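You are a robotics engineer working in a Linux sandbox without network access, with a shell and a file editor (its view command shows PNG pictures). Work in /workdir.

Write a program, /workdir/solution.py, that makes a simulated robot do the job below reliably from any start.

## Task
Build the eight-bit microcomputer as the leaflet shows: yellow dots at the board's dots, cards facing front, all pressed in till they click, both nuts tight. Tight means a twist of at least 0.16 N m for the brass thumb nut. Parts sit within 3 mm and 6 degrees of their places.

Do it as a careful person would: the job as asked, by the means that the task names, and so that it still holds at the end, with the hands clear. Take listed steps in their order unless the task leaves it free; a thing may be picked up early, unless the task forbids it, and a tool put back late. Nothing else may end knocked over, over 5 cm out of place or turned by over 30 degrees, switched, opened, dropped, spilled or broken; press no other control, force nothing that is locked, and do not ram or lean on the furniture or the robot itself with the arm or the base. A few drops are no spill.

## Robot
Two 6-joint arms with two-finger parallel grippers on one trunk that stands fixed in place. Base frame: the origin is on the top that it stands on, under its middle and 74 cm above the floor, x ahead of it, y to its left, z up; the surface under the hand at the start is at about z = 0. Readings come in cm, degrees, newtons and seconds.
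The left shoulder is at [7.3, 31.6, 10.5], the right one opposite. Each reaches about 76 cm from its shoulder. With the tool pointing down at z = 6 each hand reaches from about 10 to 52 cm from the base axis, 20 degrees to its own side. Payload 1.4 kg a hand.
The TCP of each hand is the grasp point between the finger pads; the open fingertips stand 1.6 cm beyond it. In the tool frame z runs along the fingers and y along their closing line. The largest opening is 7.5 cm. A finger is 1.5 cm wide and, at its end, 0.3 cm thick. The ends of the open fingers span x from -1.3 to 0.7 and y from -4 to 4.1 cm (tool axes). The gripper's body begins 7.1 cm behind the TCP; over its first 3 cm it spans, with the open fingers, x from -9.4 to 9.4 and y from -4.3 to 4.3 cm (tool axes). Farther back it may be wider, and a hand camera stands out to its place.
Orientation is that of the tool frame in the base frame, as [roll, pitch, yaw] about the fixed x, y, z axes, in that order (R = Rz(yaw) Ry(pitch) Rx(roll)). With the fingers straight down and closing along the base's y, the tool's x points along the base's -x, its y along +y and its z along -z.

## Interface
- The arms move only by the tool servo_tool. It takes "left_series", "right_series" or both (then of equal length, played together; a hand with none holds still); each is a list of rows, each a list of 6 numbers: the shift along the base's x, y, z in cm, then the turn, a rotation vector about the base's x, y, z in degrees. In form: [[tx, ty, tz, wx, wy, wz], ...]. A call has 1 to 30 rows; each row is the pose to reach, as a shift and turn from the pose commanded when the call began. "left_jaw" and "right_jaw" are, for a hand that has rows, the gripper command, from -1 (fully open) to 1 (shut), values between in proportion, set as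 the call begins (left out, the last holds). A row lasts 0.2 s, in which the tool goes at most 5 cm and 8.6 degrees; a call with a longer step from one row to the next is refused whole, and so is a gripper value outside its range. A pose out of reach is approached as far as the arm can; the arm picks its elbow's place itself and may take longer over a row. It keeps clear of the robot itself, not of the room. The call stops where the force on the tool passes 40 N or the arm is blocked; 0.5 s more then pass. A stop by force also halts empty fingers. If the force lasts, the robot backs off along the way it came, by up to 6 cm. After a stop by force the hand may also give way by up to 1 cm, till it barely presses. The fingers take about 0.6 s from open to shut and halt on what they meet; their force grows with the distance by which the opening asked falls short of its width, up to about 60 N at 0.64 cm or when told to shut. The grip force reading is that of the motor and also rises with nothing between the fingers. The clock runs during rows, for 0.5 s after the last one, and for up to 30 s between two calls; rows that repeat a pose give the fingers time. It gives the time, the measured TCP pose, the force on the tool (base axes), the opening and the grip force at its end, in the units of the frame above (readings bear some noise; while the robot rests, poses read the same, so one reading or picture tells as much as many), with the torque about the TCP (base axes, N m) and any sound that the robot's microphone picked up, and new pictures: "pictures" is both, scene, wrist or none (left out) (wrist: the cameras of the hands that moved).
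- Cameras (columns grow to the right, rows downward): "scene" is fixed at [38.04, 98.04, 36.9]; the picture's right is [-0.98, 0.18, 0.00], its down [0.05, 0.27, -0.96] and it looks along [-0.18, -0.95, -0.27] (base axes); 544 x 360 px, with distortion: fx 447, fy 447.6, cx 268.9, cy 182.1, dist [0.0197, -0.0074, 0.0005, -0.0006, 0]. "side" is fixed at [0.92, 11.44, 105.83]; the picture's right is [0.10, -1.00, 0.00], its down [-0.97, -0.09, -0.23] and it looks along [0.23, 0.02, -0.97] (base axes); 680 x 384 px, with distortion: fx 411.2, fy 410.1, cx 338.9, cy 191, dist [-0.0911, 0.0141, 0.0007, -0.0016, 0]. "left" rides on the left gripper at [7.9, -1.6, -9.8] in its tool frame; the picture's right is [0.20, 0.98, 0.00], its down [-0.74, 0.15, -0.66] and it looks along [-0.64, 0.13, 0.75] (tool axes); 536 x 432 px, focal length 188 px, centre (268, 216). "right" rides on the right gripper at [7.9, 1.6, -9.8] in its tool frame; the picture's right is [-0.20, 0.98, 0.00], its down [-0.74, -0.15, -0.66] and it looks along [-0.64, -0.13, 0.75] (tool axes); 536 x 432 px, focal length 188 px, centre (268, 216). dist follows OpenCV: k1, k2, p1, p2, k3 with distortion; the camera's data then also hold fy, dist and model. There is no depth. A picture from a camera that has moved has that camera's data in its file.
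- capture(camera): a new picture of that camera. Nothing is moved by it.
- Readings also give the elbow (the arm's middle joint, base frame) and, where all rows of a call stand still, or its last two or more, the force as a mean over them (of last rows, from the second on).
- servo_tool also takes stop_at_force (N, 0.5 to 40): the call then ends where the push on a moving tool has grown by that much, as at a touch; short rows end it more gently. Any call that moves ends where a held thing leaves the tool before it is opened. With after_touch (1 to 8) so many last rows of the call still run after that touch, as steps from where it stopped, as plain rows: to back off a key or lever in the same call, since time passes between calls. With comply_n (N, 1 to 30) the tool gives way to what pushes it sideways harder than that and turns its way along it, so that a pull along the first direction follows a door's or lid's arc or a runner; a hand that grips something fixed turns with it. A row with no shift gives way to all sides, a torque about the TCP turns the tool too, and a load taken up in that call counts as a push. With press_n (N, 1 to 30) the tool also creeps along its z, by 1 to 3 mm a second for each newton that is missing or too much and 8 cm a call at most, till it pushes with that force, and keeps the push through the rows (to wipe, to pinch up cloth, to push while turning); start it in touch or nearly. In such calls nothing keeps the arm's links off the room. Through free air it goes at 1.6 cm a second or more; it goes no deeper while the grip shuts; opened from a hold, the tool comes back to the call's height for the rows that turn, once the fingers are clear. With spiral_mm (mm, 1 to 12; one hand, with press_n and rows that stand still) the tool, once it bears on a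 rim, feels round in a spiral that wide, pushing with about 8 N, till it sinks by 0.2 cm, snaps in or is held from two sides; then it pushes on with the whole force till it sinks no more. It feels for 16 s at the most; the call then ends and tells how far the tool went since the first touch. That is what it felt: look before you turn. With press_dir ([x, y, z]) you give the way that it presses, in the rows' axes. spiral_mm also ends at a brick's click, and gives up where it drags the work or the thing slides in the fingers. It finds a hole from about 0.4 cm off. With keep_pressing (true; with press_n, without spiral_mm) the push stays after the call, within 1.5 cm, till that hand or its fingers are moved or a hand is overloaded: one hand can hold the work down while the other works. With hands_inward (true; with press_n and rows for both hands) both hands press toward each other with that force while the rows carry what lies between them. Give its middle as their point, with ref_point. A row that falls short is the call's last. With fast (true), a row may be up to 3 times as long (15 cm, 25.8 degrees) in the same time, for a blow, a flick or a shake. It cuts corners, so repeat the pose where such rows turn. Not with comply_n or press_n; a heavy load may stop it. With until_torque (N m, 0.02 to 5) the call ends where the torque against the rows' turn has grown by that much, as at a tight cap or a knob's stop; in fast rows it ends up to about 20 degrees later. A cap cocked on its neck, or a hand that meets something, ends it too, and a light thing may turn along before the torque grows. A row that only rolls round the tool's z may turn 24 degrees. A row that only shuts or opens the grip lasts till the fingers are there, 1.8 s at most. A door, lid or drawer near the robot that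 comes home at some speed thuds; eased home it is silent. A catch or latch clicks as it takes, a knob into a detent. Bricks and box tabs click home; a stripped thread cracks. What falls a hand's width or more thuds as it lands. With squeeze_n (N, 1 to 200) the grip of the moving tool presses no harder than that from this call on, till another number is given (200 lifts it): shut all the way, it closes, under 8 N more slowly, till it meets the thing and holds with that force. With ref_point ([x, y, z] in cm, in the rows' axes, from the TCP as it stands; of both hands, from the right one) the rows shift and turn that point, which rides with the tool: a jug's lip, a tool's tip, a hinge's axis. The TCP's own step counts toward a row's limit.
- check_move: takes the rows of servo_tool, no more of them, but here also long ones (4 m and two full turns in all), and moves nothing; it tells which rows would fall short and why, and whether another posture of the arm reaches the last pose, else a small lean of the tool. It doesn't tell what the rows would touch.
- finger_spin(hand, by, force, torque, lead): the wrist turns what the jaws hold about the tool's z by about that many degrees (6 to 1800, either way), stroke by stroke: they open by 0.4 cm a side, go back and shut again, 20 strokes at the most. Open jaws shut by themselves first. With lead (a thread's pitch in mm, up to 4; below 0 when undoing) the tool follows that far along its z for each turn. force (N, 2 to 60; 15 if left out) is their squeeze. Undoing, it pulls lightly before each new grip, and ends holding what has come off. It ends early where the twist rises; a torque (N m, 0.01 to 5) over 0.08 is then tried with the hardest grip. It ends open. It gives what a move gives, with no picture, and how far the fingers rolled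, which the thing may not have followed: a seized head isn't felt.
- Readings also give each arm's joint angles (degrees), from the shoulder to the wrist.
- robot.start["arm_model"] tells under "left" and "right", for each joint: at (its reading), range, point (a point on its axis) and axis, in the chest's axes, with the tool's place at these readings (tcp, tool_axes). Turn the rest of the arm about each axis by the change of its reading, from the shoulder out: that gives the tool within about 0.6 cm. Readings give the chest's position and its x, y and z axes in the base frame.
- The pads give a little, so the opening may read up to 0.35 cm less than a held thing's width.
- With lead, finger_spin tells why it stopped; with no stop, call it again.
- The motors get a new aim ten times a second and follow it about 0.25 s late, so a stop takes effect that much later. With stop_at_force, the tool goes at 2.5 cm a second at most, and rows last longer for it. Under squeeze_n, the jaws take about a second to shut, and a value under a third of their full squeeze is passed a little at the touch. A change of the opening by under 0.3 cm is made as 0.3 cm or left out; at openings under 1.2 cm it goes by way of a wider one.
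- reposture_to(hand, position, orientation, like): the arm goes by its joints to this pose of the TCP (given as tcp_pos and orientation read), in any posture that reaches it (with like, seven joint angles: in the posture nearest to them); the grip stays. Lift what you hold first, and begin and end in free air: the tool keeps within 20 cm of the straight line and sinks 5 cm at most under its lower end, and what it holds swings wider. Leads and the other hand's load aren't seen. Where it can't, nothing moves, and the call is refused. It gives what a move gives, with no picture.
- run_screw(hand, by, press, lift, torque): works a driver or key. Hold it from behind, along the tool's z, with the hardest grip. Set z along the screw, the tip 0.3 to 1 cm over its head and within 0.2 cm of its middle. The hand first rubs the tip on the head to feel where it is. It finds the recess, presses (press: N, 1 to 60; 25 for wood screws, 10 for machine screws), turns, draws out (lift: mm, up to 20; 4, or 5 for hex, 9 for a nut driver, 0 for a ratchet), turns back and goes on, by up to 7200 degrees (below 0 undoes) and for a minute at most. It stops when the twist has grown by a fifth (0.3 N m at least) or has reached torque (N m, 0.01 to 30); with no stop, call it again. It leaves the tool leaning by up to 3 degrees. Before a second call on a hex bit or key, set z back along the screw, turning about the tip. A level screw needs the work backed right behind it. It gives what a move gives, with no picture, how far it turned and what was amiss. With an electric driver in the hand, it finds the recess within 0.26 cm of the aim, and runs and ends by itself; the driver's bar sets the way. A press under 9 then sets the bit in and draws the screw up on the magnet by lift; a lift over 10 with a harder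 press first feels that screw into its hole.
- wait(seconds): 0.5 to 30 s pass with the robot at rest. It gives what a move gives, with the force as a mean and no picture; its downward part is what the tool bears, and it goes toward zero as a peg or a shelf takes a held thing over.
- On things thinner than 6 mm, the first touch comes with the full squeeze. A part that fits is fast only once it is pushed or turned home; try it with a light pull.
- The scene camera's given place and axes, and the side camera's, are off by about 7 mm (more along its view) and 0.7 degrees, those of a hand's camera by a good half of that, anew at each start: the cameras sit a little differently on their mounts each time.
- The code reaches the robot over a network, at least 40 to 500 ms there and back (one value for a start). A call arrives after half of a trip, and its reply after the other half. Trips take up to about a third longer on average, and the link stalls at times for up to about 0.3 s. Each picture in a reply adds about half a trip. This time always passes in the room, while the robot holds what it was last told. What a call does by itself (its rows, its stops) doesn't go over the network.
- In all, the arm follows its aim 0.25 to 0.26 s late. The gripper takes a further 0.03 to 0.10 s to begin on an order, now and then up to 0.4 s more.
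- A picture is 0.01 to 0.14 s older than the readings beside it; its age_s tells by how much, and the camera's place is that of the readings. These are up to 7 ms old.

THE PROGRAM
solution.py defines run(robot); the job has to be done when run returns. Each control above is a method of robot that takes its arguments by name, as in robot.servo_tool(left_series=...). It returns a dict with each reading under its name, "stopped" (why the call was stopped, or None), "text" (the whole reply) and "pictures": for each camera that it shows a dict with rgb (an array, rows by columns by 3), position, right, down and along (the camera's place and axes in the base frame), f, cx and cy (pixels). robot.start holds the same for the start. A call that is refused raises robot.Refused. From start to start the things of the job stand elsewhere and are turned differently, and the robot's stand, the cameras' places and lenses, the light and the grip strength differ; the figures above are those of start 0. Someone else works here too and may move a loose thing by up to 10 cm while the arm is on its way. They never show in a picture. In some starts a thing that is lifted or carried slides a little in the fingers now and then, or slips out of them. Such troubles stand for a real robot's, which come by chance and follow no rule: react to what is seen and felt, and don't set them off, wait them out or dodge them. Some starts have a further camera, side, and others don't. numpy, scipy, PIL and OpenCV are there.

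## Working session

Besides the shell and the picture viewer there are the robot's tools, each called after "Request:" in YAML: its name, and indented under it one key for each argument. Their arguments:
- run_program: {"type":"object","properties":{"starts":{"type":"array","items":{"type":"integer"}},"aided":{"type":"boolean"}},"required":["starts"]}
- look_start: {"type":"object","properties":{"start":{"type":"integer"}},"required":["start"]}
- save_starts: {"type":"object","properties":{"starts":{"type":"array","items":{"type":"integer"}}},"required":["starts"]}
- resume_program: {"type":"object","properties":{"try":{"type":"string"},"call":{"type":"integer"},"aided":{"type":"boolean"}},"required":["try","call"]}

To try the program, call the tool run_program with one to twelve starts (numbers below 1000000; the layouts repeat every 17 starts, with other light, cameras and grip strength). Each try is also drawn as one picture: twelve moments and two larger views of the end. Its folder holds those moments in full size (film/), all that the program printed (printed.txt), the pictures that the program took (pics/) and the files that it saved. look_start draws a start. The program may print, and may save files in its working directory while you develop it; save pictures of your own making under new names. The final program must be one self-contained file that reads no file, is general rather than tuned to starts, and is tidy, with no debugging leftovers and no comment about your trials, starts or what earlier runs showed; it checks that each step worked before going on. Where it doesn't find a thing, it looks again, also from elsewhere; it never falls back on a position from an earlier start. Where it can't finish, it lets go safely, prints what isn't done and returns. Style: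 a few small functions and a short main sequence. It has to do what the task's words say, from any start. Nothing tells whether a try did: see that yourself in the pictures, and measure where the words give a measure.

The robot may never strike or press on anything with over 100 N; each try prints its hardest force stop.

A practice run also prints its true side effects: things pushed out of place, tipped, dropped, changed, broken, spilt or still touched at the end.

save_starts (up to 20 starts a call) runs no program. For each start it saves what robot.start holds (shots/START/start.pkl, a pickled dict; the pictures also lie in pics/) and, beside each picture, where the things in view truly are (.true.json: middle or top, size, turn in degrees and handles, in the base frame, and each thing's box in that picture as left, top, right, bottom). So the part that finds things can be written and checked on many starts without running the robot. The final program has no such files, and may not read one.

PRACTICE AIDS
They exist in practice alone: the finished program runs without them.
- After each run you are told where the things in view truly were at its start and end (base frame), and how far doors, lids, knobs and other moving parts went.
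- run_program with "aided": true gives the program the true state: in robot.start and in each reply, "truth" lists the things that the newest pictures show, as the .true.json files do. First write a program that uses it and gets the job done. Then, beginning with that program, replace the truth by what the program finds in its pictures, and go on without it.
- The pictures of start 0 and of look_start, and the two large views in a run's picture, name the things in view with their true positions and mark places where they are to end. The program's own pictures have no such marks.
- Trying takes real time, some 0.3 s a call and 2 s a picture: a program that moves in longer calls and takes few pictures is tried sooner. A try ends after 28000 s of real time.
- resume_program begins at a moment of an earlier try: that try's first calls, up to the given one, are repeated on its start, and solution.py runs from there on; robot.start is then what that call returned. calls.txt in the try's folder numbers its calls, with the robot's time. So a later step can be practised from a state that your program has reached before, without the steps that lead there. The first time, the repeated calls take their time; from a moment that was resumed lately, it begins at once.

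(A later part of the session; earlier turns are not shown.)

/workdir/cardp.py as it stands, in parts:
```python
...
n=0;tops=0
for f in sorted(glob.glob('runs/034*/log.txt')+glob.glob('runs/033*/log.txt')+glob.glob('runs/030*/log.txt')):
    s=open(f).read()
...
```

Request:
run_program:
  starts: [153,154,157,159,160,162,163,164,165,167,168,169]
  aided: true

```text
start 153: the program ran to its end; ended at 3161 s after 1405 calls; force stops 0; side effects: none; picture: runs/035_start153/film.png
truly, at the start (base frame, cm): green main board middle [38.1, 14.7, 4.9], turned -89.0 degrees; hold-down bar middle [38.1, 32.6, 0.5], turned -96.0 degrees; white processor chip middle [29.2, -10.0, 0.8], turned -89.0 degrees; black memory chip middle [19.8, -17.1, 0.8], turned -89.0 degrees; black memory chip middle [24.4, -9.8, 0.8], turned -89.0 degrees; grey window chip middle [14.8, -10.0, 0.8], turned -89.0 degrees; purple timer chip middle [24.6, -17.0, 0.8], turned -89.0 degrees; silver clock module middle [29.4, -17.4, 0.9], turned -89.0 degrees; blue relay middle [15.0, -17.2, 1.3], turned -89.0 degrees; red circuit card middle [30.4, 45.1, 3.9], turned -75.0 degrees; yellow circuit card middle [22.3, 42.9, 3.9], turned -75.0 degrees; blue circuit card middle [38.5, 47.3, 3.9], turned -75.0 degrees; white circuit card middle [34.5, 46.2, 3.9], turned -75.0 degrees; black circuit card middle [26.4, 44.0, 3.9], turned -75.0 degrees; brass thumb nut middle [34.2, -16.5, 1.1], turned -89.0 degrees; brass thumb nut middle [34.0, -9.3, 1.1], turned -89.0 degrees
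truly, at the end (base frame, cm): green main board middle [38.2, 14.7, 4.9], turned -89.0 degrees; hold-down bar middle [38.2, 20.8, 8.5], turned -89.0 degrees; white processor chip middle [44.4, 8.9, 1.9], turned -89.0 degrees; black memory chip middle [40.5, 5.9, 1.9], turned -89.0 degrees; black memory chip middle [40.4, 11.7, 1.9], turned -89.0 degrees; grey window chip middle [36.4, 11.6, 1.9], turned -89.0 degrees; purple timer chip middle [36.5, 5.8, 1.9], turned -89.0 degrees; silver clock module middle [32.2, 11.6, 1.9], turned -89.0 degrees; blue relay middle [32.3, 5.8, 2.4], turned -89.0 degrees; red circuit card middle [43.3, 20.9, 4.9], turned -89.0 degrees; yellow circuit card middle [40.7, 20.9, 4.9], turned -89.0 degrees; blue circuit card middle [38.1, 20.8, 4.9], turned -89.0 degrees; white circuit card middle [35.5, 20.8, 4.9], turned -89.0 degrees; black circuit card middle [32.9, 20.8, 4.9], turned -89.0 degrees; brass thumb nut middle [29.9, 20.8, 9.7], turned -91.0 degrees; brass thumb nut middle [46.3, 21.0, 9.7], turned 17.0 degrees

start 154: the program ran to its end; ended at 2892 s after 1471 calls; force stops 1, the hardest at 40 N; side effects: none; picture: runs/035_start154/film.png
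truly, at the start (base frame, cm): green main board middle [28.7, 2.4, 4.9], turned -93.0 degrees; hold-down bar middle [49.0, 20.5, 0.5], turned -5.0 degrees; white processor chip middle [42.6, -18.8, 0.8], turned -90.0 degrees; black memory chip middle [33.0, -25.5, 0.8], turned -90.0 degrees; black memory chip middle [37.8, -18.4, 0.8], turned -90.0 degrees; grey window chip middle [28.2, -18.3, 0.8], turned -90.0 degrees; purple timer chip middle [37.8, -25.6, 0.8], turned -90.0 degrees; silver clock module middle [42.6, -26.2, 0.9], turned -90.0 degrees; blue relay middle [28.2, -25.5, 1.3], turned -90.0 degrees; red circuit card middle [27.6, 37.0, 3.9], turned -102.0 degrees; yellow circuit card middle [19.3, 38.8, 3.9], turned -102.0 degrees; blue circuit card middle [35.8, 35.2, 3.9], turned -102.0 degrees; white circuit card middle [31.7, 36.1, 3.9], turned -102.0 degrees; black circuit card middle [23.4, 37.9, 3.9], turned -102.0 degrees; brass thumb nut middle [47.4, -25.4, 1.1], turned -90.0 degrees; brass thumb nut middle [47.4, -18.2, 1.1], turned -90.0 degrees
truly, at the end (base frame, cm): green main board middle [28.8, 2.4, 4.9], turned -93.0 degrees; hold-down bar middle [29.2, 8.6, 8.5], turned 87.0 degrees; white processor chip middle [34.7, -3.7, 1.9], turned -93.0 degrees; black memory chip middle [30.8, -0.7, 1.9], turned -93.0 degrees; black memory chip middle [30.5, -6.5, 1.9], turned -93.0 degrees; grey window chip middle [26.8, -0.5, 1.9], turned -93.0 degrees; purple timer chip middle [26.5, -6.3, 1.9], turned -93.0 degrees; silver clock module middle [22.7, -0.3, 1.9], turned -94.0 degrees; blue relay middle [22.3, -6.1, 2.4], turned -93.0 degrees; red circuit card middle [34.3, 8.3, 4.9], turned -92.0 degrees; yellow circuit card middle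 [31.7, 8.4, 4.9], turned -93.0 degrees; blue circuit card middle [29.1, 8.6, 4.9], turned -93.0 degrees; white circuit card middle [26.5, 8.7, 4.9], turned -93.0 degrees; black circuit card middle [23.9, 8.9, 4.9], turned -93.0 degrees; brass thumb nut middle [20.9, 9.0, 9.7], turned 89.0 degrees; brass thumb nut middle [37.3, 8.1, 9.7], turned -136.0 degrees

start 157: the program ran to its end; ended at 2777 s after 1446 calls; force stops 0; side effects: none; picture: runs/035_start157/film.png
truly, at the start (base frame, cm): green main board middle [29.9, 17.7, 4.9], turned -83.0 degrees; hold-down bar middle [46.4, 16.1, 0.5], turned -11.0 degrees; white processor chip middle [36.3, -8.7, 0.8], turned -88.0 degrees; black memory chip middle [26.9, -15.8, 0.8], turned -88.0 degrees; black memory chip middle [31.5, -8.5, 0.8], turned -88.0 degrees; grey window chip middle [21.9, -8.8, 0.8], turned -88.0 degrees; purple timer chip middle [31.7, -15.7, 0.8], turned -88.0 degrees; silver clock module middle [36.5, -16.1, 0.9], turned -88.0 degrees; blue relay middle [22.1, -16.0, 1.3], turned -88.0 degrees; red circuit card middle [41.2, 44.2, 3.9], turned -82.0 degrees; yellow circuit card middle [32.9, 42.9, 3.9], turned -82.0 degrees; blue circuit card middle [49.5, 45.4, 3.9], turned -82.0 degrees; white circuit card middle [45.4, 44.8, 3.9], turned -82.0 degrees; black circuit card middle [37.1, 43.5, 3.9], turned -82.0 degrees; brass thumb nut middle [41.3, -15.1, 1.1], turned -88.0 degrees; brass thumb nut middle [41.0, -7.9, 1.1], turned -88.0 degrees
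truly, at the end (base frame, cm): green main board middle [29.9, 17.8, 4.9], turned -83.0 degrees; hold-down bar middle [29.2, 24.0, 8.5], turned -83.0 degrees; white processor chip middle [36.8, 12.9, 1.9], turned -83.0 degrees; black memory chip middle [33.2, 9.4, 1.9], turned -83.0 degrees; black memory chip middle [32.5, 15.1, 1.9], turned -83.0 degrees; grey window chip middle [28.5, 14.6, 1.9], turned -83.0 degrees; purple timer chip middle [29.3, 8.9, 1.9], turned -82.0 degrees; silver clock module middle [24.4, 14.1, 1.9], turned -83.0 degrees; blue relay middle [25.1, 8.3, 2.4], turned -82.0 degrees; red circuit card middle [34.3, 24.6, 4.9], turned -83.0 degrees; yellow circuit card middle [31.7, 24.3, 4.9], turned -83.0 degrees; blue circuit card middle [29.1, 24.0, 4.9], turned -83.0 degrees; white circuit card middle [26.6, 23.7, 4.9], turned -83.0 degrees; black circuit card middle [24.0, 23.3, 4.9], turned -83.0 degrees; brass thumb nut middle [37.3, 25.0, 9.7], turned 24.0 degrees; brass thumb nut middle [21.0, 23.0, 9.7], turned -49.0 degrees

start 159: the program ran to its end; ended at 2918 s after 1471 calls; force stops 0; side effects: none; picture: runs/035_start159/film.png
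truly, at the start (base frame, cm): green main board middle [25.3, 15.7, 4.9], turned 180.0 degrees; hold-down bar middle [28.9, 53.0, 0.5], turned -81.0 degrees; white processor chip middle [32.7, -6.7, 0.8], turned -77.0 degrees; black memory chip middle [24.9, -15.5, 0.8], turned -77.0 degrees; black memory chip middle [27.9, -7.4, 0.8], turned -77.0 degrees; grey window chip middle [18.6, -9.5, 0.8], turned -77.0 degrees; purple timer chip middle [29.5, -14.4, 0.8], turned -77.0 degrees; silver clock module middle [34.3, -13.9, 0.9], turned -77.0 degrees; blue relay middle [20.2, -16.5, 1.3], turned -77.0 degrees; red circuit card middle [35.3, 39.0, 3.9], turned -110.0 degrees; yellow circuit card middle [27.4, 41.9, 3.9], turned -110.0 degrees; blue circuit card middle [43.2, 36.1, 3.9], turned -110.0 degrees; white circuit card middle [39.3, 37.5, 3.9], turned -110.0 degrees; black circuit card middle [31.4, 40.4, 3.9], turned -110.0 degrees; brass thumb nut middle [38.9, -12.1, 1.1], turned -77.0 degrees; brass thumb nut middle [37.3, -5.1, 1.1], turned -77.0 degrees
truly, at the end (base frame, cm): green main board middle [25.4, 15.8, 4.9], turned -180.0 degrees; hold-down bar middle [31.6, 15.7, 8.5], turned -180.0 degrees; white processor chip middle [19.6, 9.6, 1.9], turned -179.0 degrees; black memory chip middle [22.4, 13.6, 1.9], turned -180.0 degrees; black memory chip middle [16.6, 13.5, 1.9], turned 180.0 degrees; grey window chip middle [22.4, 17.6, 1.9], turned -180.0 degrees; purple timer chip middle [16.6, 17.5, 1.9], turned 180.0 degrees; silver clock module middle [22.4, 21.8, 1.9], turned 180.0 degrees; blue relay middle [16.6, 21.7, 2.4], turned 179.0 degrees; red circuit card middle [31.6, 10.6, 4.9], turned 180.0 degrees; yellow circuit card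 middle [31.6, 13.2, 4.9], turned 180.0 degrees; blue circuit card middle [31.6, 15.8, 4.9], turned 180.0 degrees; white circuit card middle [31.6, 18.4, 4.9], turned 180.0 degrees; black circuit card middle [31.6, 21.0, 4.9], turned 180.0 degrees; brass thumb nut middle [31.6, 24.0, 9.7], turned 148.0 degrees; brass thumb nut middle [31.6, 7.6, 9.7], turned -93.0 degrees

start 160: the program ran to its end; ended at 3008 s after 1363 calls; force stops 0; side effects: none; picture: runs/035_start160/film.png
truly, at the start (base frame, cm): green main board middle [31.0, 21.5, 4.9], turned 14.0 degrees; hold-down bar middle [38.1, 38.9, 0.5], turned -76.0 degrees; white processor chip middle [29.0, -0.2, 0.8], turned -89.0 degrees; black memory chip middle [19.6, -7.3, 0.8], turned -89.0 degrees; black memory chip middle [24.2, 0.0, 0.8], turned -89.0 degrees; grey window chip middle [14.6, -0.2, 0.8], turned -89.0 degrees; purple timer chip middle [24.4, -7.1, 0.8], turned -89.0 degrees; silver clock module middle [29.2, -7.6, 0.9], turned -89.0 degrees; blue relay middle [14.8, -7.4, 1.3], turned -89.0 degrees; red circuit card middle [19.8, 54.3, 3.9], turned -78.0 degrees; yellow circuit card middle [11.6, 52.6, 3.9], turned -78.0 degrees; blue circuit card middle [28.1, 56.0, 3.9], turned -78.0 degrees; white circuit card middle [24.0, 55.2, 3.9], turned -78.0 degrees; black circuit card middle [15.7, 53.4, 3.9], turned -78.0 degrees; brass thumb nut middle [33.9, -6.7, 1.1], turned -89.0 degrees; brass thumb nut middle [33.8, 0.5, 1.1], turned -89.0 degrees
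truly, at the end (base frame, cm): green main board middle [31.1, 21.6, 4.9], turned 14.0 degrees; hold-down bar middle [25.1, 20.0, 8.5], turned -166.0 degrees; white processor chip middle [35.2, 29.0, 1.9], turned 14.0 degrees; black memory chip middle [39.1, 25.9, 1.9], turned 14.0 degrees; black memory chip middle [33.5, 24.5, 1.9], turned 14.0 degrees; grey window chip middle [34.5, 20.6, 1.9], turned 14.0 degrees; purple timer chip middle [40.1, 22.0, 1.9], turned 14.0 degrees; silver clock module middle [35.5, 16.5, 1.9], turned 14.0 degrees; blue relay middle [41.1, 17.9, 2.4], turned 14.0 degrees; red circuit card middle [23.8, 25.1, 4.9], turned 14.0 degrees; yellow circuit card middle [24.5, 22.6, 4.9], turned 14.0 degrees; blue circuit card middle [25.1, 20.0, 4.9], turned 14.0 degrees; white circuit card middle [25.8, 17.5, 4.9], turned 14.0 degrees; black circuit card middle [26.4, 15.0, 4.9], turned 14.0 degrees; brass thumb nut middle [27.1, 12.1, 9.7], turned -29.0 degrees; brass thumb nut middle [23.1, 28.0, 9.7], turned 18.0 degrees

start 162: the program ran to its end; ended at 2909 s after 1390 calls; force stops 0; side effects: none; picture: runs/035_start162/film.png
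truly, at the start (base frame, cm): green main board middle [32.3, -4.1, 4.9], turned -89.0 degrees; hold-down bar middle [13.2, 6.5, 0.5], turned -19.0 degrees; white processor chip middle [37.5, -28.9, 0.8], turned -83.0 degrees; black memory chip middle [28.7, -36.8, 0.8], turned -83.0 degrees; black memory chip middle [32.6, -29.1, 0.8], turned -83.0 degrees; grey window chip middle [23.1, -30.2, 0.8], turned -83.0 degrees; purple timer chip middle [33.5, -36.2, 0.8], turned -83.0 degrees; silver clock module middle [38.3, -36.2, 0.9], turned -83.0 degrees; blue relay middle [24.0, -37.3, 1.3], turned -83.0 degrees; red circuit card middle [33.1, 23.9, 3.9], turned -74.0 degrees; yellow circuit card middle [25.0, 21.6, 3.9], turned -74.0 degrees; blue circuit card middle [41.2, 26.2, 3.9], turned -74.0 degrees; white circuit card middle [37.1, 25.1, 3.9], turned -74.0 degrees; black circuit card middle [29.0, 22.8, 3.9], turned -74.0 degrees; brass thumb nut middle [43.0, -34.9, 1.1], turned -83.0 degrees; brass thumb nut middle [42.2, -27.7, 1.1], turned -83.0 degrees
truly, at the end (base frame, cm): green main board middle [32.3, -4.1, 4.9], turned -89.0 degrees; hold-down bar middle [32.1, 2.2, 8.5], turned 91.0 degrees; white processor chip middle [38.6, -9.8, 1.9], turned -89.0 degrees; black memory chip middle [34.7, -12.9, 1.9], turned -89.0 degrees; black memory chip middle [34.6, -7.1, 1.9], turned -89.0 degrees; grey window chip middle [30.6, -7.1, 1.9], turned -89.0 degrees; purple timer chip middle [30.7, -12.9, 1.9], turned -89.0 degrees; silver clock module middle [26.4, -7.2, 1.9], turned -88.0 degrees; blue relay middle [26.5, -13.0, 2.4], turned -89.0 degrees; red circuit card middle [37.3, 2.2, 4.9], turned -89.0 degrees; yellow circuit card middle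 [34.7, 2.1, 4.9], turned -89.0 degrees; blue circuit card middle [32.1, 2.1, 4.9], turned -89.0 degrees; white circuit card middle [29.5, 2.0, 4.9], turned -89.0 degrees; black circuit card middle [26.9, 1.9, 4.9], turned -89.0 degrees; brass thumb nut middle [40.3, 2.3, 9.7], turned 21.0 degrees; brass thumb nut middle [23.9, 1.9, 9.7], turned -55.0 degrees

start 163: the program ran to its end; ended at 3252 s after 1638 calls; force stops 0; side effects: none; picture: runs/035_start163/film.png
truly, at the start (base frame, cm): green main board middle [34.4, 15.1, 4.9], turned -87.0 degrees; hold-down bar middle [33.2, 32.3, 0.5], turned -89.0 degrees; white processor chip middle [35.4, -9.3, 0.8], turned -86.0 degrees; black memory chip middle [26.3, -16.8, 0.8], turned -86.0 degrees; black memory chip middle [30.5, -9.3, 0.8], turned -86.0 degrees; grey window chip middle [21.0, -10.0, 0.8], turned -86.0 degrees; purple timer chip middle [31.1, -16.5, 0.8], turned -86.0 degrees; silver clock module middle [35.9, -16.7, 0.9], turned -86.0 degrees; blue relay middle [21.5, -17.2, 1.3], turned -86.0 degrees; red circuit card middle [19.9, 44.7, 3.9], turned -75.0 degrees; yellow circuit card middle [11.8, 42.5, 3.9], turned -75.0 degrees; blue circuit card middle [28.0, 46.9, 3.9], turned -75.0 degrees; white circuit card middle [23.9, 45.8, 3.9], turned -75.0 degrees; black circuit card middle [15.8, 43.6, 3.9], turned -75.0 degrees; brass thumb nut middle [40.6, -15.6, 1.1], turned -86.0 degrees; brass thumb nut middle [40.1, -8.4, 1.1], turned -86.0 degrees
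truly, at the end (base frame, cm): green main board middle [34.4, 15.0, 4.9], turned -87.0 degrees; hold-down bar middle [33.3, 30.6, 0.5], turned -99.0 degrees; white processor chip middle [40.9, 9.6, 1.9], turned -87.0 degrees; black memory chip middle [37.1, 6.4, 1.9], turned -87.0 degrees; black memory chip middle [36.8, 12.2, 1.9], turned -87.0 degrees; grey window chip middle [32.8, 11.9, 1.9], turned -86.0 degrees; purple timer chip middle [33.1, 6.2, 1.9], turned -86.0 degrees; silver clock module middle [28.6, 11.7, 1.9], turned -86.0 degrees; blue relay middle [28.9, 5.9, 2.4], turned -86.0 degrees; red circuit card middle [39.2, 21.5, 4.9], turned -87.0 degrees; yellow circuit card middle [36.6, 21.4, 4.9], turned -87.0 degrees; blue circuit card middle [34.0, 21.2, 4.9], turned -87.0 degrees; white circuit card middle [31.4, 21.1, 4.9], turned -87.0 degrees; black circuit card middle [28.9, 21.0, 4.9], turned -87.0 degrees; brass thumb nut middle [40.6, -15.5, 1.1], turned -86.0 degrees; brass thumb nut middle [40.1, -8.4, 1.1], turned -86.0 degrees
Stopped: the bar is not to be seen. Not fitted: bar, back nut, front nut.

start 164: the program ran to its end; ended at 2745 s after 1285 calls; force stops 0; side effects: none; picture: runs/035_start164/film.png
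truly, at the start (base frame, cm): green main board middle [34.0, 25.0, 4.9], turned -153.0 degrees; hold-down bar middle [24.6, 45.0, 0.5], turned -95.0 degrees; white processor chip middle [31.2, 2.4, 0.8], turned -88.0 degrees; black memory chip middle [21.8, -4.8, 0.8], turned -88.0 degrees; black memory chip middle [26.3, 2.6, 0.8], turned -88.0 degrees; grey window chip middle [16.8, 2.2, 0.8], turned -88.0 degrees; purple timer chip middle [26.6, -4.6, 0.8], turned -88.0 degrees; silver clock module middle [31.5, -5.0, 0.9], turned -88.0 degrees; blue relay middle [17.1, -5.0, 1.3], turned -88.0 degrees; red circuit card middle [31.2, 56.6, 3.9], turned -76.0 degrees; yellow circuit card middle [23.0, 54.5, 3.9], turned -76.0 degrees; blue circuit card middle [39.3, 58.7, 3.9], turned -76.0 degrees; white circuit card middle [35.2, 57.6, 3.9], turned -76.0 degrees; black circuit card middle [27.1, 55.5, 3.9], turned -76.0 degrees; brass thumb nut middle [36.2, -4.0, 1.1], turned -88.0 degrees; brass thumb nut middle [35.9, 3.2, 1.1], turned -88.0 degrees
truly, at the end (base frame, cm): green main board middle [34.0, 25.1, 4.9], turned -153.0 degrees; hold-down bar middle [39.5, 27.9, 8.5], turned -152.0 degrees; white processor chip middle [31.7, 16.9, 1.9], turned -153.0 degrees; black memory chip middle [32.4, 21.7, 1.9], turned -152.0 degrees; black memory chip middle [27.2, 19.1, 1.9], turned -152.0 degrees; grey window chip middle [30.5, 25.3, 1.9], turned -152.0 degrees; purple timer chip middle [25.4, 22.6, 1.9], turned -152.0 degrees; silver clock module middle [28.6, 29.0, 1.9], turned -152.0 degrees; blue relay middle [23.4, 26.3, 2.4], turned -152.0 degrees; red circuit card middle [41.9, 23.4, 4.9], turned -153.0 degrees; yellow circuit card middle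 [40.8, 25.7, 4.9], turned -153.0 degrees; blue circuit card middle [39.5, 27.9, 4.9], turned -153.0 degrees; white circuit card middle [38.3, 30.3, 4.9], turned -153.0 degrees; black circuit card middle [37.1, 32.6, 4.9], turned -153.0 degrees; brass thumb nut middle [43.3, 20.7, 9.7], turned -95.0 degrees; brass thumb nut middle [35.7, 35.2, 9.7], turned 28.0 degrees

start 165: the program ran to its end; ended at 3545 s after 1766 calls; force stops 0; side effects: none; picture: runs/035_start165/film.png
truly, at the start (base frame, cm): green main board middle [37.3, -5.2, 4.9], turned -79.0 degrees; hold-down bar middle [15.6, 21.1, 0.5], turned -177.0 degrees; white processor chip middle [33.8, -30.8, 0.8], turned -93.0 degrees; black memory chip middle [23.9, -37.1, 0.8], turned -93.0 degrees; black memory chip middle [29.0, -30.2, 0.8], turned -93.0 degrees; grey window chip middle [19.4, -29.7, 0.8], turned -93.0 degrees; purple timer chip middle [28.7, -37.3, 0.8], turned -93.0 degrees; silver clock module middle [33.4, -38.2, 0.9], turned -93.0 degrees; blue relay middle [19.1, -36.9, 1.3], turned -93.0 degrees; red circuit card middle [41.9, 25.0, 3.9], turned -75.0 degrees; yellow circuit card middle [33.8, 22.8, 3.9], turned -75.0 degrees; blue circuit card middle [50.0, 27.1, 3.9], turned -75.0 degrees; white circuit card middle [45.9, 26.0, 3.9], turned -75.0 degrees; black circuit card middle [37.8, 23.9, 3.9], turned -75.0 degrees; brass thumb nut middle [38.3, -37.6, 1.1], turned -93.0 degrees; brass thumb nut middle [38.6, -30.4, 1.1], turned -93.0 degrees
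truly, at the end (base frame, cm): green main board middle [37.3, -5.2, 4.9], turned -79.0 degrees; hold-down bar middle [36.1, 0.9, 8.5], turned 101.0 degrees; white processor chip middle [44.5, -9.6, 1.9], turned -79.0 degrees; black memory chip middle [41.2, -13.4, 1.9], turned -78.0 degrees; black memory chip middle [40.1, -7.7, 1.9], turned -79.0 degrees; grey window chip middle [36.1, -8.5, 1.9], turned -78.0 degrees; purple timer chip middle [37.3, -14.2, 1.9], turned -79.0 degrees; silver clock module middle [32.0, -9.3, 1.9], turned -78.0 degrees; blue relay middle [33.2, -15.0, 2.4], turned -78.0 degrees; red circuit card middle [41.2, 1.9, 4.9], turned -78.0 degrees; yellow circuit card middle [38.6, 1.4, 4.9], turned -78.0 degrees; blue circuit card middle [36.1, 0.9, 4.9], turned -78.0 degrees; white circuit card middle [33.5, 0.4, 4.9], turned -78.0 degrees; black circuit card middle [31.0, -0.2, 4.9], turned -78.0 degrees; brass thumb nut middle [44.1, 2.5, 9.7], turned 152.0 degrees; brass thumb nut middle [28.1, -0.7, 9.7], turned -58.0 degrees

start 167: the program ran to its end; ended at 1193 s after 507 calls; force stops 1, the hardest at 40 N; side effects: none; picture: runs/035_start167/film.png
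truly, at the start (base frame, cm): green main board middle [34.0, 1.2, 4.9], turned 101.0 degrees; hold-down bar middle [8.8, 12.2, 0.5], turned -19.0 degrees; white processor chip middle [36.2, -23.5, 0.8], turned -93.0 degrees; black memory chip middle [26.2, -29.7, 0.8], turned -93.0 degrees; black memory chip middle [31.4, -22.8, 0.8], turned -93.0 degrees; grey window chip middle [21.8, -22.3, 0.8], turned -93.0 degrees; purple timer chip middle [31.0, -30.0, 0.8], turned -93.0 degrees; silver clock module middle [35.8, -30.9, 0.9], turned -93.0 degrees; blue relay middle [21.4, -29.5, 1.3], turned -93.0 degrees; red circuit card middle [28.7, 27.8, 3.9], turned -117.0 degrees; yellow circuit card middle [21.2, 31.6, 3.9], turned -117.0 degrees; blue circuit card middle [36.2, 24.0, 3.9], turned -117.0 degrees; white circuit card middle [32.5, 25.9, 3.9], turned -117.0 degrees; black circuit card middle [25.0, 29.7, 3.9], turned -117.0 degrees; brass thumb nut middle [40.6, -30.3, 1.1], turned -93.0 degrees; brass thumb nut middle [41.0, -23.1, 1.1], turned -93.0 degrees
truly, at the end (base frame, cm): green main board middle [33.9, 1.3, 4.9], turned 101.0 degrees; hold-down bar middle [8.8, 12.2, 0.5], turned -19.0 degrees; white processor chip middle [26.8, 5.9, 1.9], turned 101.0 degrees; black memory chip middle [24.3, -12.2, 0.4], turned 60.0 degrees; black memory chip middle [31.4, -22.8, 0.8], turned -93.0 degrees; grey window chip middle [21.8, -22.3, 0.8], turned -93.0 degrees; purple timer chip middle [31.0, -30.0, 0.8], turned -93.0 degrees; silver clock module middle [35.8, -30.9, 0.9], turned -93.0 degrees; blue relay middle [21.4, -29.5, 1.3], turned -93.0 degrees; red circuit card middle [28.7, 27.8, 3.9], turned -117.0 degrees; yellow circuit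 card middle [21.2, 31.6, 3.9], turned -117.0 degrees; blue circuit card middle [36.2, 24.0, 3.9], turned -117.0 degrees; white circuit card middle [32.5, 25.9, 3.9], turned -117.0 degrees; black circuit card middle [25.0, 29.7, 3.9], turned -117.0 degrees; brass thumb nut middle [40.6, -30.3, 1.1], turned -93.0 degrees; brass thumb nut middle [41.0, -23.1, 1.1], turned -93.0 degrees
Stopped: the fingers missed the first memory chip. Not fitted: first memory chip, second memory chip, window chip, timer, clock, relay, red card, yellow card, blue card, white card, black card, bar, back nut, front nut.

start 168: the program ran to its end; ended at 3318 s after 1637 calls; force stops 0; side effects: none; picture: runs/035_start168/film.png
truly, at the start (base frame, cm): green main board middle [29.6, 12.9, 4.9], turned -19.0 degrees; hold-down bar middle [31.0, 34.0, 0.5], turned -100.0 degrees; white processor chip middle [26.7, -10.1, 0.8], turned -96.0 degrees; black memory chip middle [16.5, -15.9, 0.8], turned -96.0 degrees; black memory chip middle [22.0, -9.2, 0.8], turned -96.0 degrees; grey window chip middle [12.4, -8.3, 0.8], turned -96.0 degrees; purple timer chip middle [21.3, -16.4, 0.8], turned -96.0 degrees; silver clock module middle [26.0, -17.4, 0.9], turned -96.0 degrees; blue relay middle [11.7, -15.5, 1.3], turned -96.0 degrees; red circuit card middle [28.4, 46.6, 3.9], turned -76.0 degrees; yellow circuit card middle [20.3, 44.6, 3.9], turned -76.0 degrees; blue circuit card middle [36.6, 48.6, 3.9], turned -76.0 degrees; white circuit card middle [32.5, 47.6, 3.9], turned -76.0 degrees; black circuit card middle [24.3, 45.6, 3.9], turned -76.0 degrees; brass thumb nut middle [30.8, -17.1, 1.1], turned -96.0 degrees; brass thumb nut middle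 [31.5, -9.9, 1.1], turned -96.0 degrees
truly, at the end (base frame, cm): green main board middle [29.6, 12.9, 4.9], turned -19.0 degrees; hold-down bar middle [23.7, 14.9, 8.5], turned 161.0 degrees; white processor chip middle [37.1, 16.9, 1.9], turned -19.0 degrees; black memory chip middle [38.6, 12.1, 1.9], turned -20.0 degrees; black memory chip middle [33.1, 14.0, 1.9], turned -19.0 degrees; grey window chip middle [31.8, 10.2, 1.9], turned -19.0 degrees; purple timer chip middle [37.3, 8.3, 1.9], turned -19.0 degrees; silver clock module middle [30.5, 6.2, 1.9], turned -19.0 degrees; blue relay middle [36.0, 4.4, 2.4], turned -19.0 degrees; red circuit card middle [25.4, 19.8, 4.9], turned -19.0 degrees; yellow circuit card middle [24.5, 17.4, 4.9], turned -19.0 degrees; blue circuit card middle [23.7, 14.9, 4.9], turned -19.0 degrees; white circuit card middle [22.9, 12.4, 4.9], turned -19.0 degrees; black circuit card middle [22.0, 10.0, 4.9], turned -19.0 degrees; brass thumb nut middle [26.4, 22.7, 9.7], turned -140.0 degrees; brass thumb nut middle [21.1, 7.2, 9.7], turned -28.0 degrees

start 169: the program ran to its end; ended at 1086 s after 632 calls; force stops 0; side effects: none; picture: runs/035_start169/film.png
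truly, at the start (base frame, cm): green main board middle [23.1, -5.9, 4.9], turned -8.0 degrees; hold-down bar middle [32.0, 14.0, 0.5], turned 92.0 degrees; white processor chip middle [30.8, -25.7, 0.8], turned -83.0 degrees; black memory chip middle [22.1, -33.6, 0.8], turned -83.0 degrees; black memory chip middle [26.0, -25.8, 0.8], turned -83.0 degrees; grey window chip middle [16.5, -27.0, 0.8], turned -83.0 degrees; purple timer chip middle [26.8, -33.0, 0.8], turned -83.0 degrees; silver clock module middle [31.7, -33.0, 0.9], turned -83.0 degrees; blue relay middle [17.3, -34.1, 1.3], turned -83.0 degrees; red circuit card middle [35.0, 26.1, 3.9], turned -94.0 degrees; yellow circuit card middle [26.6, 26.7, 3.9], turned -94.0 degrees; blue circuit card middle [43.4, 25.5, 3.9], turned -94.0 degrees; white circuit card middle [39.2, 25.8, 3.9], turned -94.0 degrees; black circuit card middle [30.8, 26.4, 3.9], turned -94.0 degrees; brass thumb nut middle [36.4, -31.6, 1.1], turned -83.0 degrees; brass thumb nut middle [35.5, -24.5, 1.1], turned -83.0 degrees
truly, at the end (base frame, cm): green main board middle [23.1, -5.9, 4.9], turned -8.0 degrees; hold-down bar middle [32.0, 14.0, 0.5], turned 92.0 degrees; white processor chip middle [29.7, -0.6, 1.9], turned -8.0 degrees; black memory chip middle [32.1, -4.9, 1.9], turned -8.0 degrees; black memory chip middle [26.4, -4.1, 1.9], turned -8.0 degrees; grey window chip middle [25.8, -8.1, 1.9], turned -8.0 degrees; purple timer chip middle [31.6, -8.9, 1.9], turned -9.0 degrees; silver clock module middle [25.2, -12.2, 1.9], turned -8.0 degrees; blue relay middle [42.4, -16.8, 0.8], turned 30.0 degrees; red circuit card middle [35.0, 26.1, 3.9], turned -94.0 degrees; yellow circuit card middle [26.6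, 26.7, 3.9], turned -94.0 degrees; blue circuit card middle [43.4, 25.5, 3.9], turned -94.0 degrees; white circuit card middle [39.2, 25.8, 3.9], turned -94.0 degrees; black circuit card middle [30.8, 26.4, 3.9], turned -94.0 degrees; brass thumb nut middle [36.3, -31.7, 1.1], turned -83.0 degrees; brass thumb nut middle [35.4, -24.5, 1.1], turned -83.0 degrees
Stopped: the relay is not to be seen. Not fitted: relay, red card, yellow card, blue card, white card, black card, bar, back nut, front nut.
```

```bash
cd /workdir; grep -H SETBACK runs/035_*/log.txt | sed 's/runs\///; s/\/log.txt//' | cut -c1-130 | uniq -f1 -c; grep -h "gauged both" runs/035_*/log.txt
```

```text
      1 035_start154:[430] SETBACK the clock is not where it should be
      1 035_start154:[622] SETBACK the left arm fell short
      1 035_start154:[830] SETBACK the left arm was stopped in row 3 (left hand): the force on the tool passed its limit at 40 N (the read
      1 035_start157:[853] SETBACK the back nut is not where it should be
      1 035_start159:[349] SETBACK the left arm fell short
      1 035_start163:[774] SETBACK the bar is not where it should be
      1 035_start163:[903] SETBACK no arm can bring the bar to its place
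      1 035_start163:[1007] SETBACK in recover the bar is not to be seen
      1 035_start163:[1017] SETBACK no arm can bring the bar to its place
      4 035_start163:[1116] SETBACK in recover the bar is not to be seen
      1 035_start163:[1533] SETBACK no arm can bring the bar to its place
      1 035_start163:[1635] SETBACK in recover the bar is not to be seen
      1 035_start165:[112] SETBACK the first memory chip is not where it should be
      1 035_start165:[904] SETBACK no arm can bring the bar to its place
      1 035_start165:[1117] SETBACK the bar does not enter
      1 035_start167:[77] SETBACK the right arm was stopped in row 7 (right hand): the force on the tool passed its limit at 40 N (the rea
      1 035_start167:[249] SETBACK the fingers don't meet the ground beside the first memory chip
      1 035_start167:[280] SETBACK the fingers missed the first memory chip
      1 035_start167:[305] SETBACK the fingers don't meet the ground beside the first memory chip
      1 035_start167:[335] SETBACK the fingers missed the first memory chip
      1 035_start167:[358] SETBACK the fingers don't meet the ground beside the first memory chip
      1 035_start167:[391] SETBACK the fingers missed the first memory chip
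      1 035_start167:[418] SETBACK the fingers don't meet the ground beside the first memory chip
      1 035_start167:[448] SETBACK the fingers missed the first memory chip
      1 035_start167:[473] SETBACK the fingers don't meet the ground beside the first memory chip
      1 035_start167:[501] SETBACK the fingers missed the first memory chip
      1 035_start168:[490] SETBACK the window chip does not enter
      1 035_start168:[508] SETBACK no clear way for the left arm
      1 035_start169:[451] SETBACK the right arm fell short
      1 035_start169:[490] SETBACK the relay is not where it should be
      8 035_start169:[509] SETBACK in recover the relay is not to be seen
[694]   gauged both [-0.01 -0.    0.28 -0.    0.1  -0.  ]
[672]   gauged both [ 0.03 -0.    0.19 -0.   -0.33  0.  ]
[739]   gauged both [ 0.06  0.    0.18  0.   -0.7   0.  ]
[663]   gauged both [ 0.04 -0.    0.16 -0.   -0.45  0.  ]
[802]   gauged both [ 0.03  0.    0.17 -0.   -0.35  0.  ]
[686]   gauged both [-0.06  0.    0.19 -0.    0.7  -0.  ]
[664]   gauged both [ 0.06 -0.    0.18 -0.   -0.61 -0.  ]
[655]   gauged both [ 0.01  0.    0.2   0.   -0.16 -0.  ]
[631]   gauged both [ 0.01  0.    0.19 -0.   -0.09  0.  ]
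[723]   gauged both [ 0.05  0.    0.13 -0.   -0.48 -0.  ]
[960]   gauged both [ 0.02 -0.    0.33  0.   -0.18 -0.  ]
```

```bash
cd /workdir; awk '/FIT first memory/{f=1} f' runs/035_start167/log.txt | grep -v "   settle" | cut -c1-170 | head -120
```

```text
[197] FIT first memory chip real 673 cpu 88
[203]  plan first memory chip right tilt 5 [  0.02  -8.06 134.21  47.31  89.73   4.88] [ 23. -12.   0.   0.   0.  60.] 7.3s
[204]    opening +2.7
[206]     see tray  w 0.36 q 0.40 3 [-0.09 -0.23  0.09 -0.83  0.33  0.27]
[206]     see first memory chip  w 0.31 q 0.72 [-0.02 -0.02 -0.    0.46]
[207]  grip
[209]     see tray  w 0.31 q 0.41  [-0.07  0.12 -0.05  0.1   0.21  0.02]
[209]     see first memory chip  w 0.24 q 0.67 [ 0.01 -0.   -0.    0.04]
[211]   height -0.19
[214]     see first memory chip  w 0.26 q 0.63 [-0.04  0.1   0.   -0.16]
[216]    grip 3.61 26.2
[217]  set_down
[225]    opening +2.8
[232]  plan first memory chip left tilt 5 [-65.8   47.75  60.02  68.06  88.39 -35.5 ] None 11.4s
[234]    opening +2.8
[236]     see first memory chip  w 0.45 q 0.58 [ 0.68 -2.1   0.   -0.03]
[236]  grip
[238]     see first memory chip  w 0.40 q 0.50 [0.07 0.18 0.   0.53]
[249] SETBACK the fingers don't meet the ground beside the first memory chip
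[249]  recover
[252]  locate
[257]     see board  w 0.37 q 0.52 3 [-0.35  0.92  0.14 -0.74 -0.08 -2.02]
[257]     see tray  w 0.36 q 0.44 3 [-0.47 -0.23 -0.13  0.32 -1.2  -1.82]
[257]   found first memory chip None [ 23.66 -12.53   0.07  57.96]
[257] FIT first memory chip real 786 cpu 95
[259]  plan first memory chip right tilt 5 [ 39.95   1.43 126.03  48.76  94.92  71.49] None 2.9s
[261]    opening +2.5
[263]     see first memory chip  w 0.51 q 0.80 [-0.04 -0.05  0.   -0.68]
[264]  grip
[266]     see first memory chip  w 0.50 q 0.77 [-0.07  0.02  0.   -0.21]
[269]   height 0.99
[273]     see first memory chip  w 0.28 q 0.33 [-0.06  0.32 -0.   -0.3 ]
[278]     see first memory chip  w 0.28 q 0.39 [0.02 0.02 0.   0.55]
[280]    grip 0.07 0.0
[280] SETBACK the fingers missed the first memory chip
[280]  recover
[284]  locate
[287]     see board  w 0.40 q 0.49 3 [ 0.07  0.01  0.04  0.12 -0.22 -0.01]
[287]     see tray  w 0.36 q 0.41 3 [ 0.05  0.03 -0.04  0.14 -0.14  0.05]
[287]   found first memory chip None [ 23.66 -12.48   0.04  57.51]
[287] FIT first memory chip real 825 cpu 98
[291]  plan first memory chip left tilt 5 [-63.68  50.31  55.37  69.97  88.55 -32.97] None 7.5s
[293]    opening +2.4
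[295]     see first memory chip  w 0.42 q 0.48 [-0.28 -0.42  0.    0.77]
[296]  grip
[298]     see first memory chip  w 0.41 q 0.51 [ 0.    0.03  0.   -0.85]
[305] SETBACK the fingers don't meet the ground beside the first memory chip
[305]  recover
[309]  locate
[314]     see board  w 0.45 q 0.51 3 [-0.13 -0.05 -0.07 -0.09  0.36 -0.02]
[314]     see tray  w 0.37 q 0.40 3 [-0.1  -0.06  0.1  -0.09  0.26 -0.02]
[314]   found first memory chip None [ 23.74 -12.56  -0.01  57.24]
[314] FIT first memory chip real 874 cpu 101
[316]  plan first memory chip right tilt 5 [ 39.69   1.45 126.2   48.52  94.85  72.09] None 2.1s
[318]    opening +2.3
[320]     see first memory chip  w 0.47 q 0.80 [-0.05 -0.02  0.    0.18]
[321]  grip
[323]     see first memory chip  w 0.47 q 0.70 [-0.09  0.01  0.   -0.27]
[327]   height 1.05
[330]     see first memory chip  w 0.27 q 0.38 [-0.02  0.38 -0.    0.88]
[333]     see first memory chip  w 0.29 q 0.35 [-0.03 -0.02 -0.   -0.62]
[335]    grip 0.0 40.2
[335] SETBACK the fingers missed the first memory chip
[335]  recover
[339]  locate
[342]     see board  w 0.38 q 0.49 3 [ 0.11  0.08  0.06  0.14 -0.21  0.1 ]
[342]     see tray  w 0.37 q 0.40 3 [ 0.08  0.03 -0.04  0.06 -0.15  0.12]
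[342]   found first memory chip None [ 23.69 -12.5    0.    57.79]
[342] FIT first memory chip real 909 cpu 104
[346]  plan first memory chip left tilt 15 [-65.92  39.6   73.93  53.95  82.62 -34.65] None 6.1s
[348]    opening +2.8
[350]     see first memory chip  w 0.47 q 0.57 [-0.46 -0.6   0.    0.07]
[351]  grip
[353]     see first memory chip  w 0.44 q 0.60 [ 0.12 -0.04 -0.   -0.17]
[358] SETBACK the fingers don't meet the ground beside the first memory chip
[358]  recover
[362]  locate
[367]     see board  w 0.44 q 0.52 3 [-0.11 -0.02 -0.09 -0.09  0.27 -0.01]
[367]     see tray  w 0.36 q 0.42 3 [-0.1  -0.02  0.04 -0.1   0.22 -0.08]
[367]   found first memory chip None [ 23.71 -12.57  -0.04  57.77]
[367] FIT first memory chip real 946 cpu 108
[369]  plan first memory chip right tilt 15 [ 46.9   -1.25 128.33  47.39 104.7   78.46] None 2.8s
[371]    opening +2.8
[373]     see first memory chip  w 0.50 q 0.67 [ 0.03  0.02  0.   -0.34]
[374]  grip
[376]     see first memory chip  w 0.41 q 0.51 [-0.06 -0.01  0.    0.06]
[380]   height 0.96
[383]     see first memory chip  w 0.29 q 0.35 [-0.1   0.22 -0.    0.65]
[389]     see first memory chip  w 0.26 q 0.32 [-0.03  0.06 -0.   -0.77]
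[391]    grip 0.0 26.4
[391] SETBACK the fingers missed the first memory chip
[391]  recover
[395]  locate
[398]     see board  w 0.38 q 0.49 3 [-0.15 -0.12  0.02  0.1  -0.17 -0.32]
[398]     see tray  w 0.37 q 0.43 3 [-0.11 -0.01 -0.04  0.13 -0.08 -0.28]
[398]   found first memory chip None [ 23.77 -12.67   0.01  57.31]
[398] FIT first memory chip real 980 cpu 111
[402]  plan first memory chip left tilt 5 [-63.7   51.07  54.07  70.5   88.56 -32.78] None 6.1s
[404]    opening +2.4
[406]     see first memory chip  w 0.40 q 0.51 [-0.16 -0.22  0.    0.83]
[407]  grip
[409]     see first memory chip  w 0.39 q 0.48 [-0.05 -0.17  0.   -0.47]
[418] SETBACK the fingers don't meet the ground beside the first memory chip
[418]  recover
[422]  locate
[428]     see board  w 0.45 q 0.51 3 [ 0.22  0.17 -0.05 -0.01  0.23  0.43]
[428]     see tray  w 0.36 q 0.42 3 [ 0.16  0.03  0.03 -0.04  0.13  0.38]
[428]   found first memory chip None [ 23.67 -12.53  -0.05  57.84]
[428] FIT first memory chip real 1024 cpu 115
[430]  plan first memory chip right tilt 5 [ 39.81   1.33 126.41  48.31  94.73  71.73] None 2.4s
[432]    opening +2.4
[434]     see first memory chip  w 0.46 q 0.71 [-0.06 -0.15  0.   -0.36]
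[435]  grip
[437]     see first memory chip  w 0.42 q 0.68 [-0.06  0.02  0.   -0.26]
[440]   height 1.04
[444]     see first memory chip  w 0.31 q 0.37 [0.   0.34 0.   0.55]
[446]     see first memory chip  w 0.28 q 0.36 [-0.02  0.05  0.    0.02]
[448]    grip 0.0 10.5
[448] SETBACK the fingers missed the first memory chip
[448]  recover
```

```bash
cd /workdir; cat show.py | head -40; python show.py 035_start167 z=1.5 cols=2 raw 263 266 273 298; ls runs/035_start167 | head; sed -n 1,200p runs/035_start167/log.txt | grep -n -B12 -A25 "passed its limit" | cut -c1-260
```

```text
# show.py RUN n1 n2 ... : pictures with the fits logged at these calls
from data import *
from dev import draw
import sys
d=glob.glob('/workdir/runs/'+sys.argv[1])[0]
D,S=snaps(d);S={s['n']:s for s in S};last={s['side']:s for s in S.values()}
b=Bench.__new__(Bench);b.board,b.tray,b.parts=make_board(),make_tray(),make_parts();b.rack=Rack([p for p in b.parts if p.kind=='card']);b.stands=[b.board,b.tray,b.rack]
TH={t.name:t for t in b.stands+b.parts}
args=sys.argv[2:];z=1.5;crop=(0,0,536,262);raw=False;cols=2
ims=[]
for a in args:
    if a.startswith('z='): z=float(a[2:]);continue
    if a.startswith('cols='): cols=int(a[5:]);continue
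    if a.startswith('crop='): crop=tuple(int(x) for x in a[5:].split(','));continue
    if a=='raw': raw=not raw;continue
    n=int(a);s=S[n];im=(image(s['file'])*last[s['side']]['gain']).clip(0,255)
    arm=arm_of(d,dict(s,mount=last[s['side']]['mount']));hid=arm.hidden()
    out=cv2.resize(np.ascontiguousarray(im.astype(np.uint8)[...,::-1]),None,fx=z,fy=z,interpolation=cv2.INTER_CUBIC)
    for f in D['fits']:
        if f['n']!=n or raw: continue
        t=TH[f['name']];own=list(t.solids)
        for k,L in f['on'].items(): own+=moved(TH[k].solids,L)
        m=Model(own,t.step);T=f['T'];pts,o,step=m.edges(T,hid)
        if not len(pts): continue
        uv,nn,w=nearest_edges(im,T,pts,o,step,1);r=((uv-pixels(apply(T,pts)))*nn).sum(1);w=w/(1+(r/.45)**2)**2
        for p,k in zip((pixels(apply(T,pts))+.5)*z-.5,w): cv2.circle(out,tuple(int(round(a*16)) for a in p),10,((255,255,0) if f['kind']=='stand' else (0,255,0)) if k>.3 else (0,0,255),-1,cv2.LINE_AA,4)
    out=np.ascontiguousarray(out[int(crop[1]*z):int(crop[3]*z),int(crop[0]*z):int(crop[2]*z)][::-1,::-1])
    cv2.putText(out,str(n),(3,14),0,.5,(0,255,255),1);ims.append(out)
H=max(i.shape[0] for i in ims);W=max(i.shape[1] for i in ims)
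ims=[cv2.copyMakeBorder(i,0,H-i.shape[0],0,W-i.shape[1],cv2.BORDER_CONSTANT) for i in ims]
while len(ims)%cols: ims.append(np.zeros_like(ims[0]))
cv2.imwrite('/tmp/m.png',np.vstack([np.hstack(ims[i:i+cols]) for i in range(0,len(ims),cols)]))
calls.txt
data.pkl
film
film.png
log.txt
pics
printed.txt
solution.py
52-[61]     see tray  w 0.30 q 0.38  [-0.06  0.03  0.03 -0.15  0.18  0.16]
53-[61]     see processor  w 0.27 q 0.35 [ 0.01  0.02 -0.   -0.76]
54-[62]    settle 1 [ 0.12 -0.01 -0.1 ] [-0.14 -0.27 -0.02] bias [0. 0. 0. 0. 0. 0.]
55-[63]   height -0.19
56-[66]    settle 3 [0.05 0.03 0.13] [-0.12 -0.08  0.18] bias [-0.07 -0.35 -0.01  0.43  0.03 -0.09]
57-[67]     see processor  w 0.24 q 0.38 [-0.06 -0.03  0.   -0.64]
58-[68]    settle 1 [0.   0.01 0.14] [ 0.05 -0.06 -0.06] bias [-0.07 -0.35 -0.01  0.43  0.03 -0.09]
59-[69]     see processor  w 0.28 q 0.38 [ 0.03 -0.08  0.    0.3 ]
60-[71]    settle 2 [-0.06  0.06 -0.09] [ 0.31  0.08 -0.05] bias [ 0.22 -0.34  0.34  0.14  0.24  0.15]
61-[72]     see processor  w 0.27 q 0.37 [-0.    0.03  0.    0.24]
62-[74]    grip 5.12 31.0
63-[75]  set_down
64:[77]   !! stopped in row 7 (right hand): the force on the tool passed its limit at 40 N (the readings are from after the stop); the commanded pose is now the measured one []
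65:[77] SETBACK the right arm was stopped in row 7 (right hand): the force on the tool passed its limit at 40 N (the readings are from after the stop); the commanded pose is now the measured one
66-[77]  recover
67-[85]   confirm board ['0.39/0.55', '0.12/0.08', '0.39/0.55', '0.39/0.55', '0.12/0.09'] [ 34.13   1.73   0.09   1.3    0.18 100.59]
68-[85]     see board  w 0.45 q 0.56 1 [-0.11 -0.04  0.   -0.12  0.11 -0.07]
69-[85]  set_down
70-[89]     see tray  w 0.31 q 0.38 3 [ 0.04  0.   -0.01  0.02 -0.06  0.18]
71-[91]    settle 2 [-0.05 -0.04 -0.08] [-0.12 -0.03  0.17] bias [-0.12 -0.51  0.38  0.16  0.   -0.19]
72-[93]    opening +1.2
73-[95] FIT processor real 502 cpu 79
74-[100]  plan processor right tilt 10 [10.04 28.97 93.35 65.19 88.3  12.55] [ 17. -12.   0.   0.   0.   0.] 5.3s
75-[101]    opening +2.8
76-[103]     see tray  w 0.32 q 0.36 3 [0.03 0.12 0.08 0.26 0.07 0.07]
77-[103]     see processor  w 0.31 q 0.46 [-0.01 -0.14 -0.   -1.  ]
78-[104]  grip
79-[106]     see tray  w 0.28 q 0.34  [-0.16  0.05 -0.    0.03 -0.06 -0.23]
80-[106]     see processor  w 0.23 q 0.37 [0.01 0.02 0.   1.35]
81-[107]    settle 1 [ 0.05 -0.07  0.05] [-0.21 -0.35 -0.26] bias [-0.12 -0.51  0.38  0.16  0.   -0.19]
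82-[108]   height -0.15
83-[111]    settle 3 [-0.02 -0.06 -0.02] [ 0.26 -0.15 -0.06] bias [-0.04 -0.42  0.39  0.33  0.17 -0.13]
84-[112]     see processor  w 0.20 q 0.40 [-0.14 -0.03  0.   -0.65]
85-[113]    settle 1 [-0.04 -0.    0.1 ] [ 0.18 -0.15 -0.  ] bias [-0.04 -0.42  0.39  0.33  0.17 -0.13]
86-[114]     see processor  w 0.20 q 0.37 [-0.02 -0.    0.    0.44]
87-[116]    grip 5.11 30.4
88-[117]  set_down
89-[122]    settle 3 [0.06 0.04 0.06] [ 0.1  -0.09  0.  ] bias [ 0.06 -0.49  0.08  0.49  0.05  0.06]
90-[124]    opening +2.8
```

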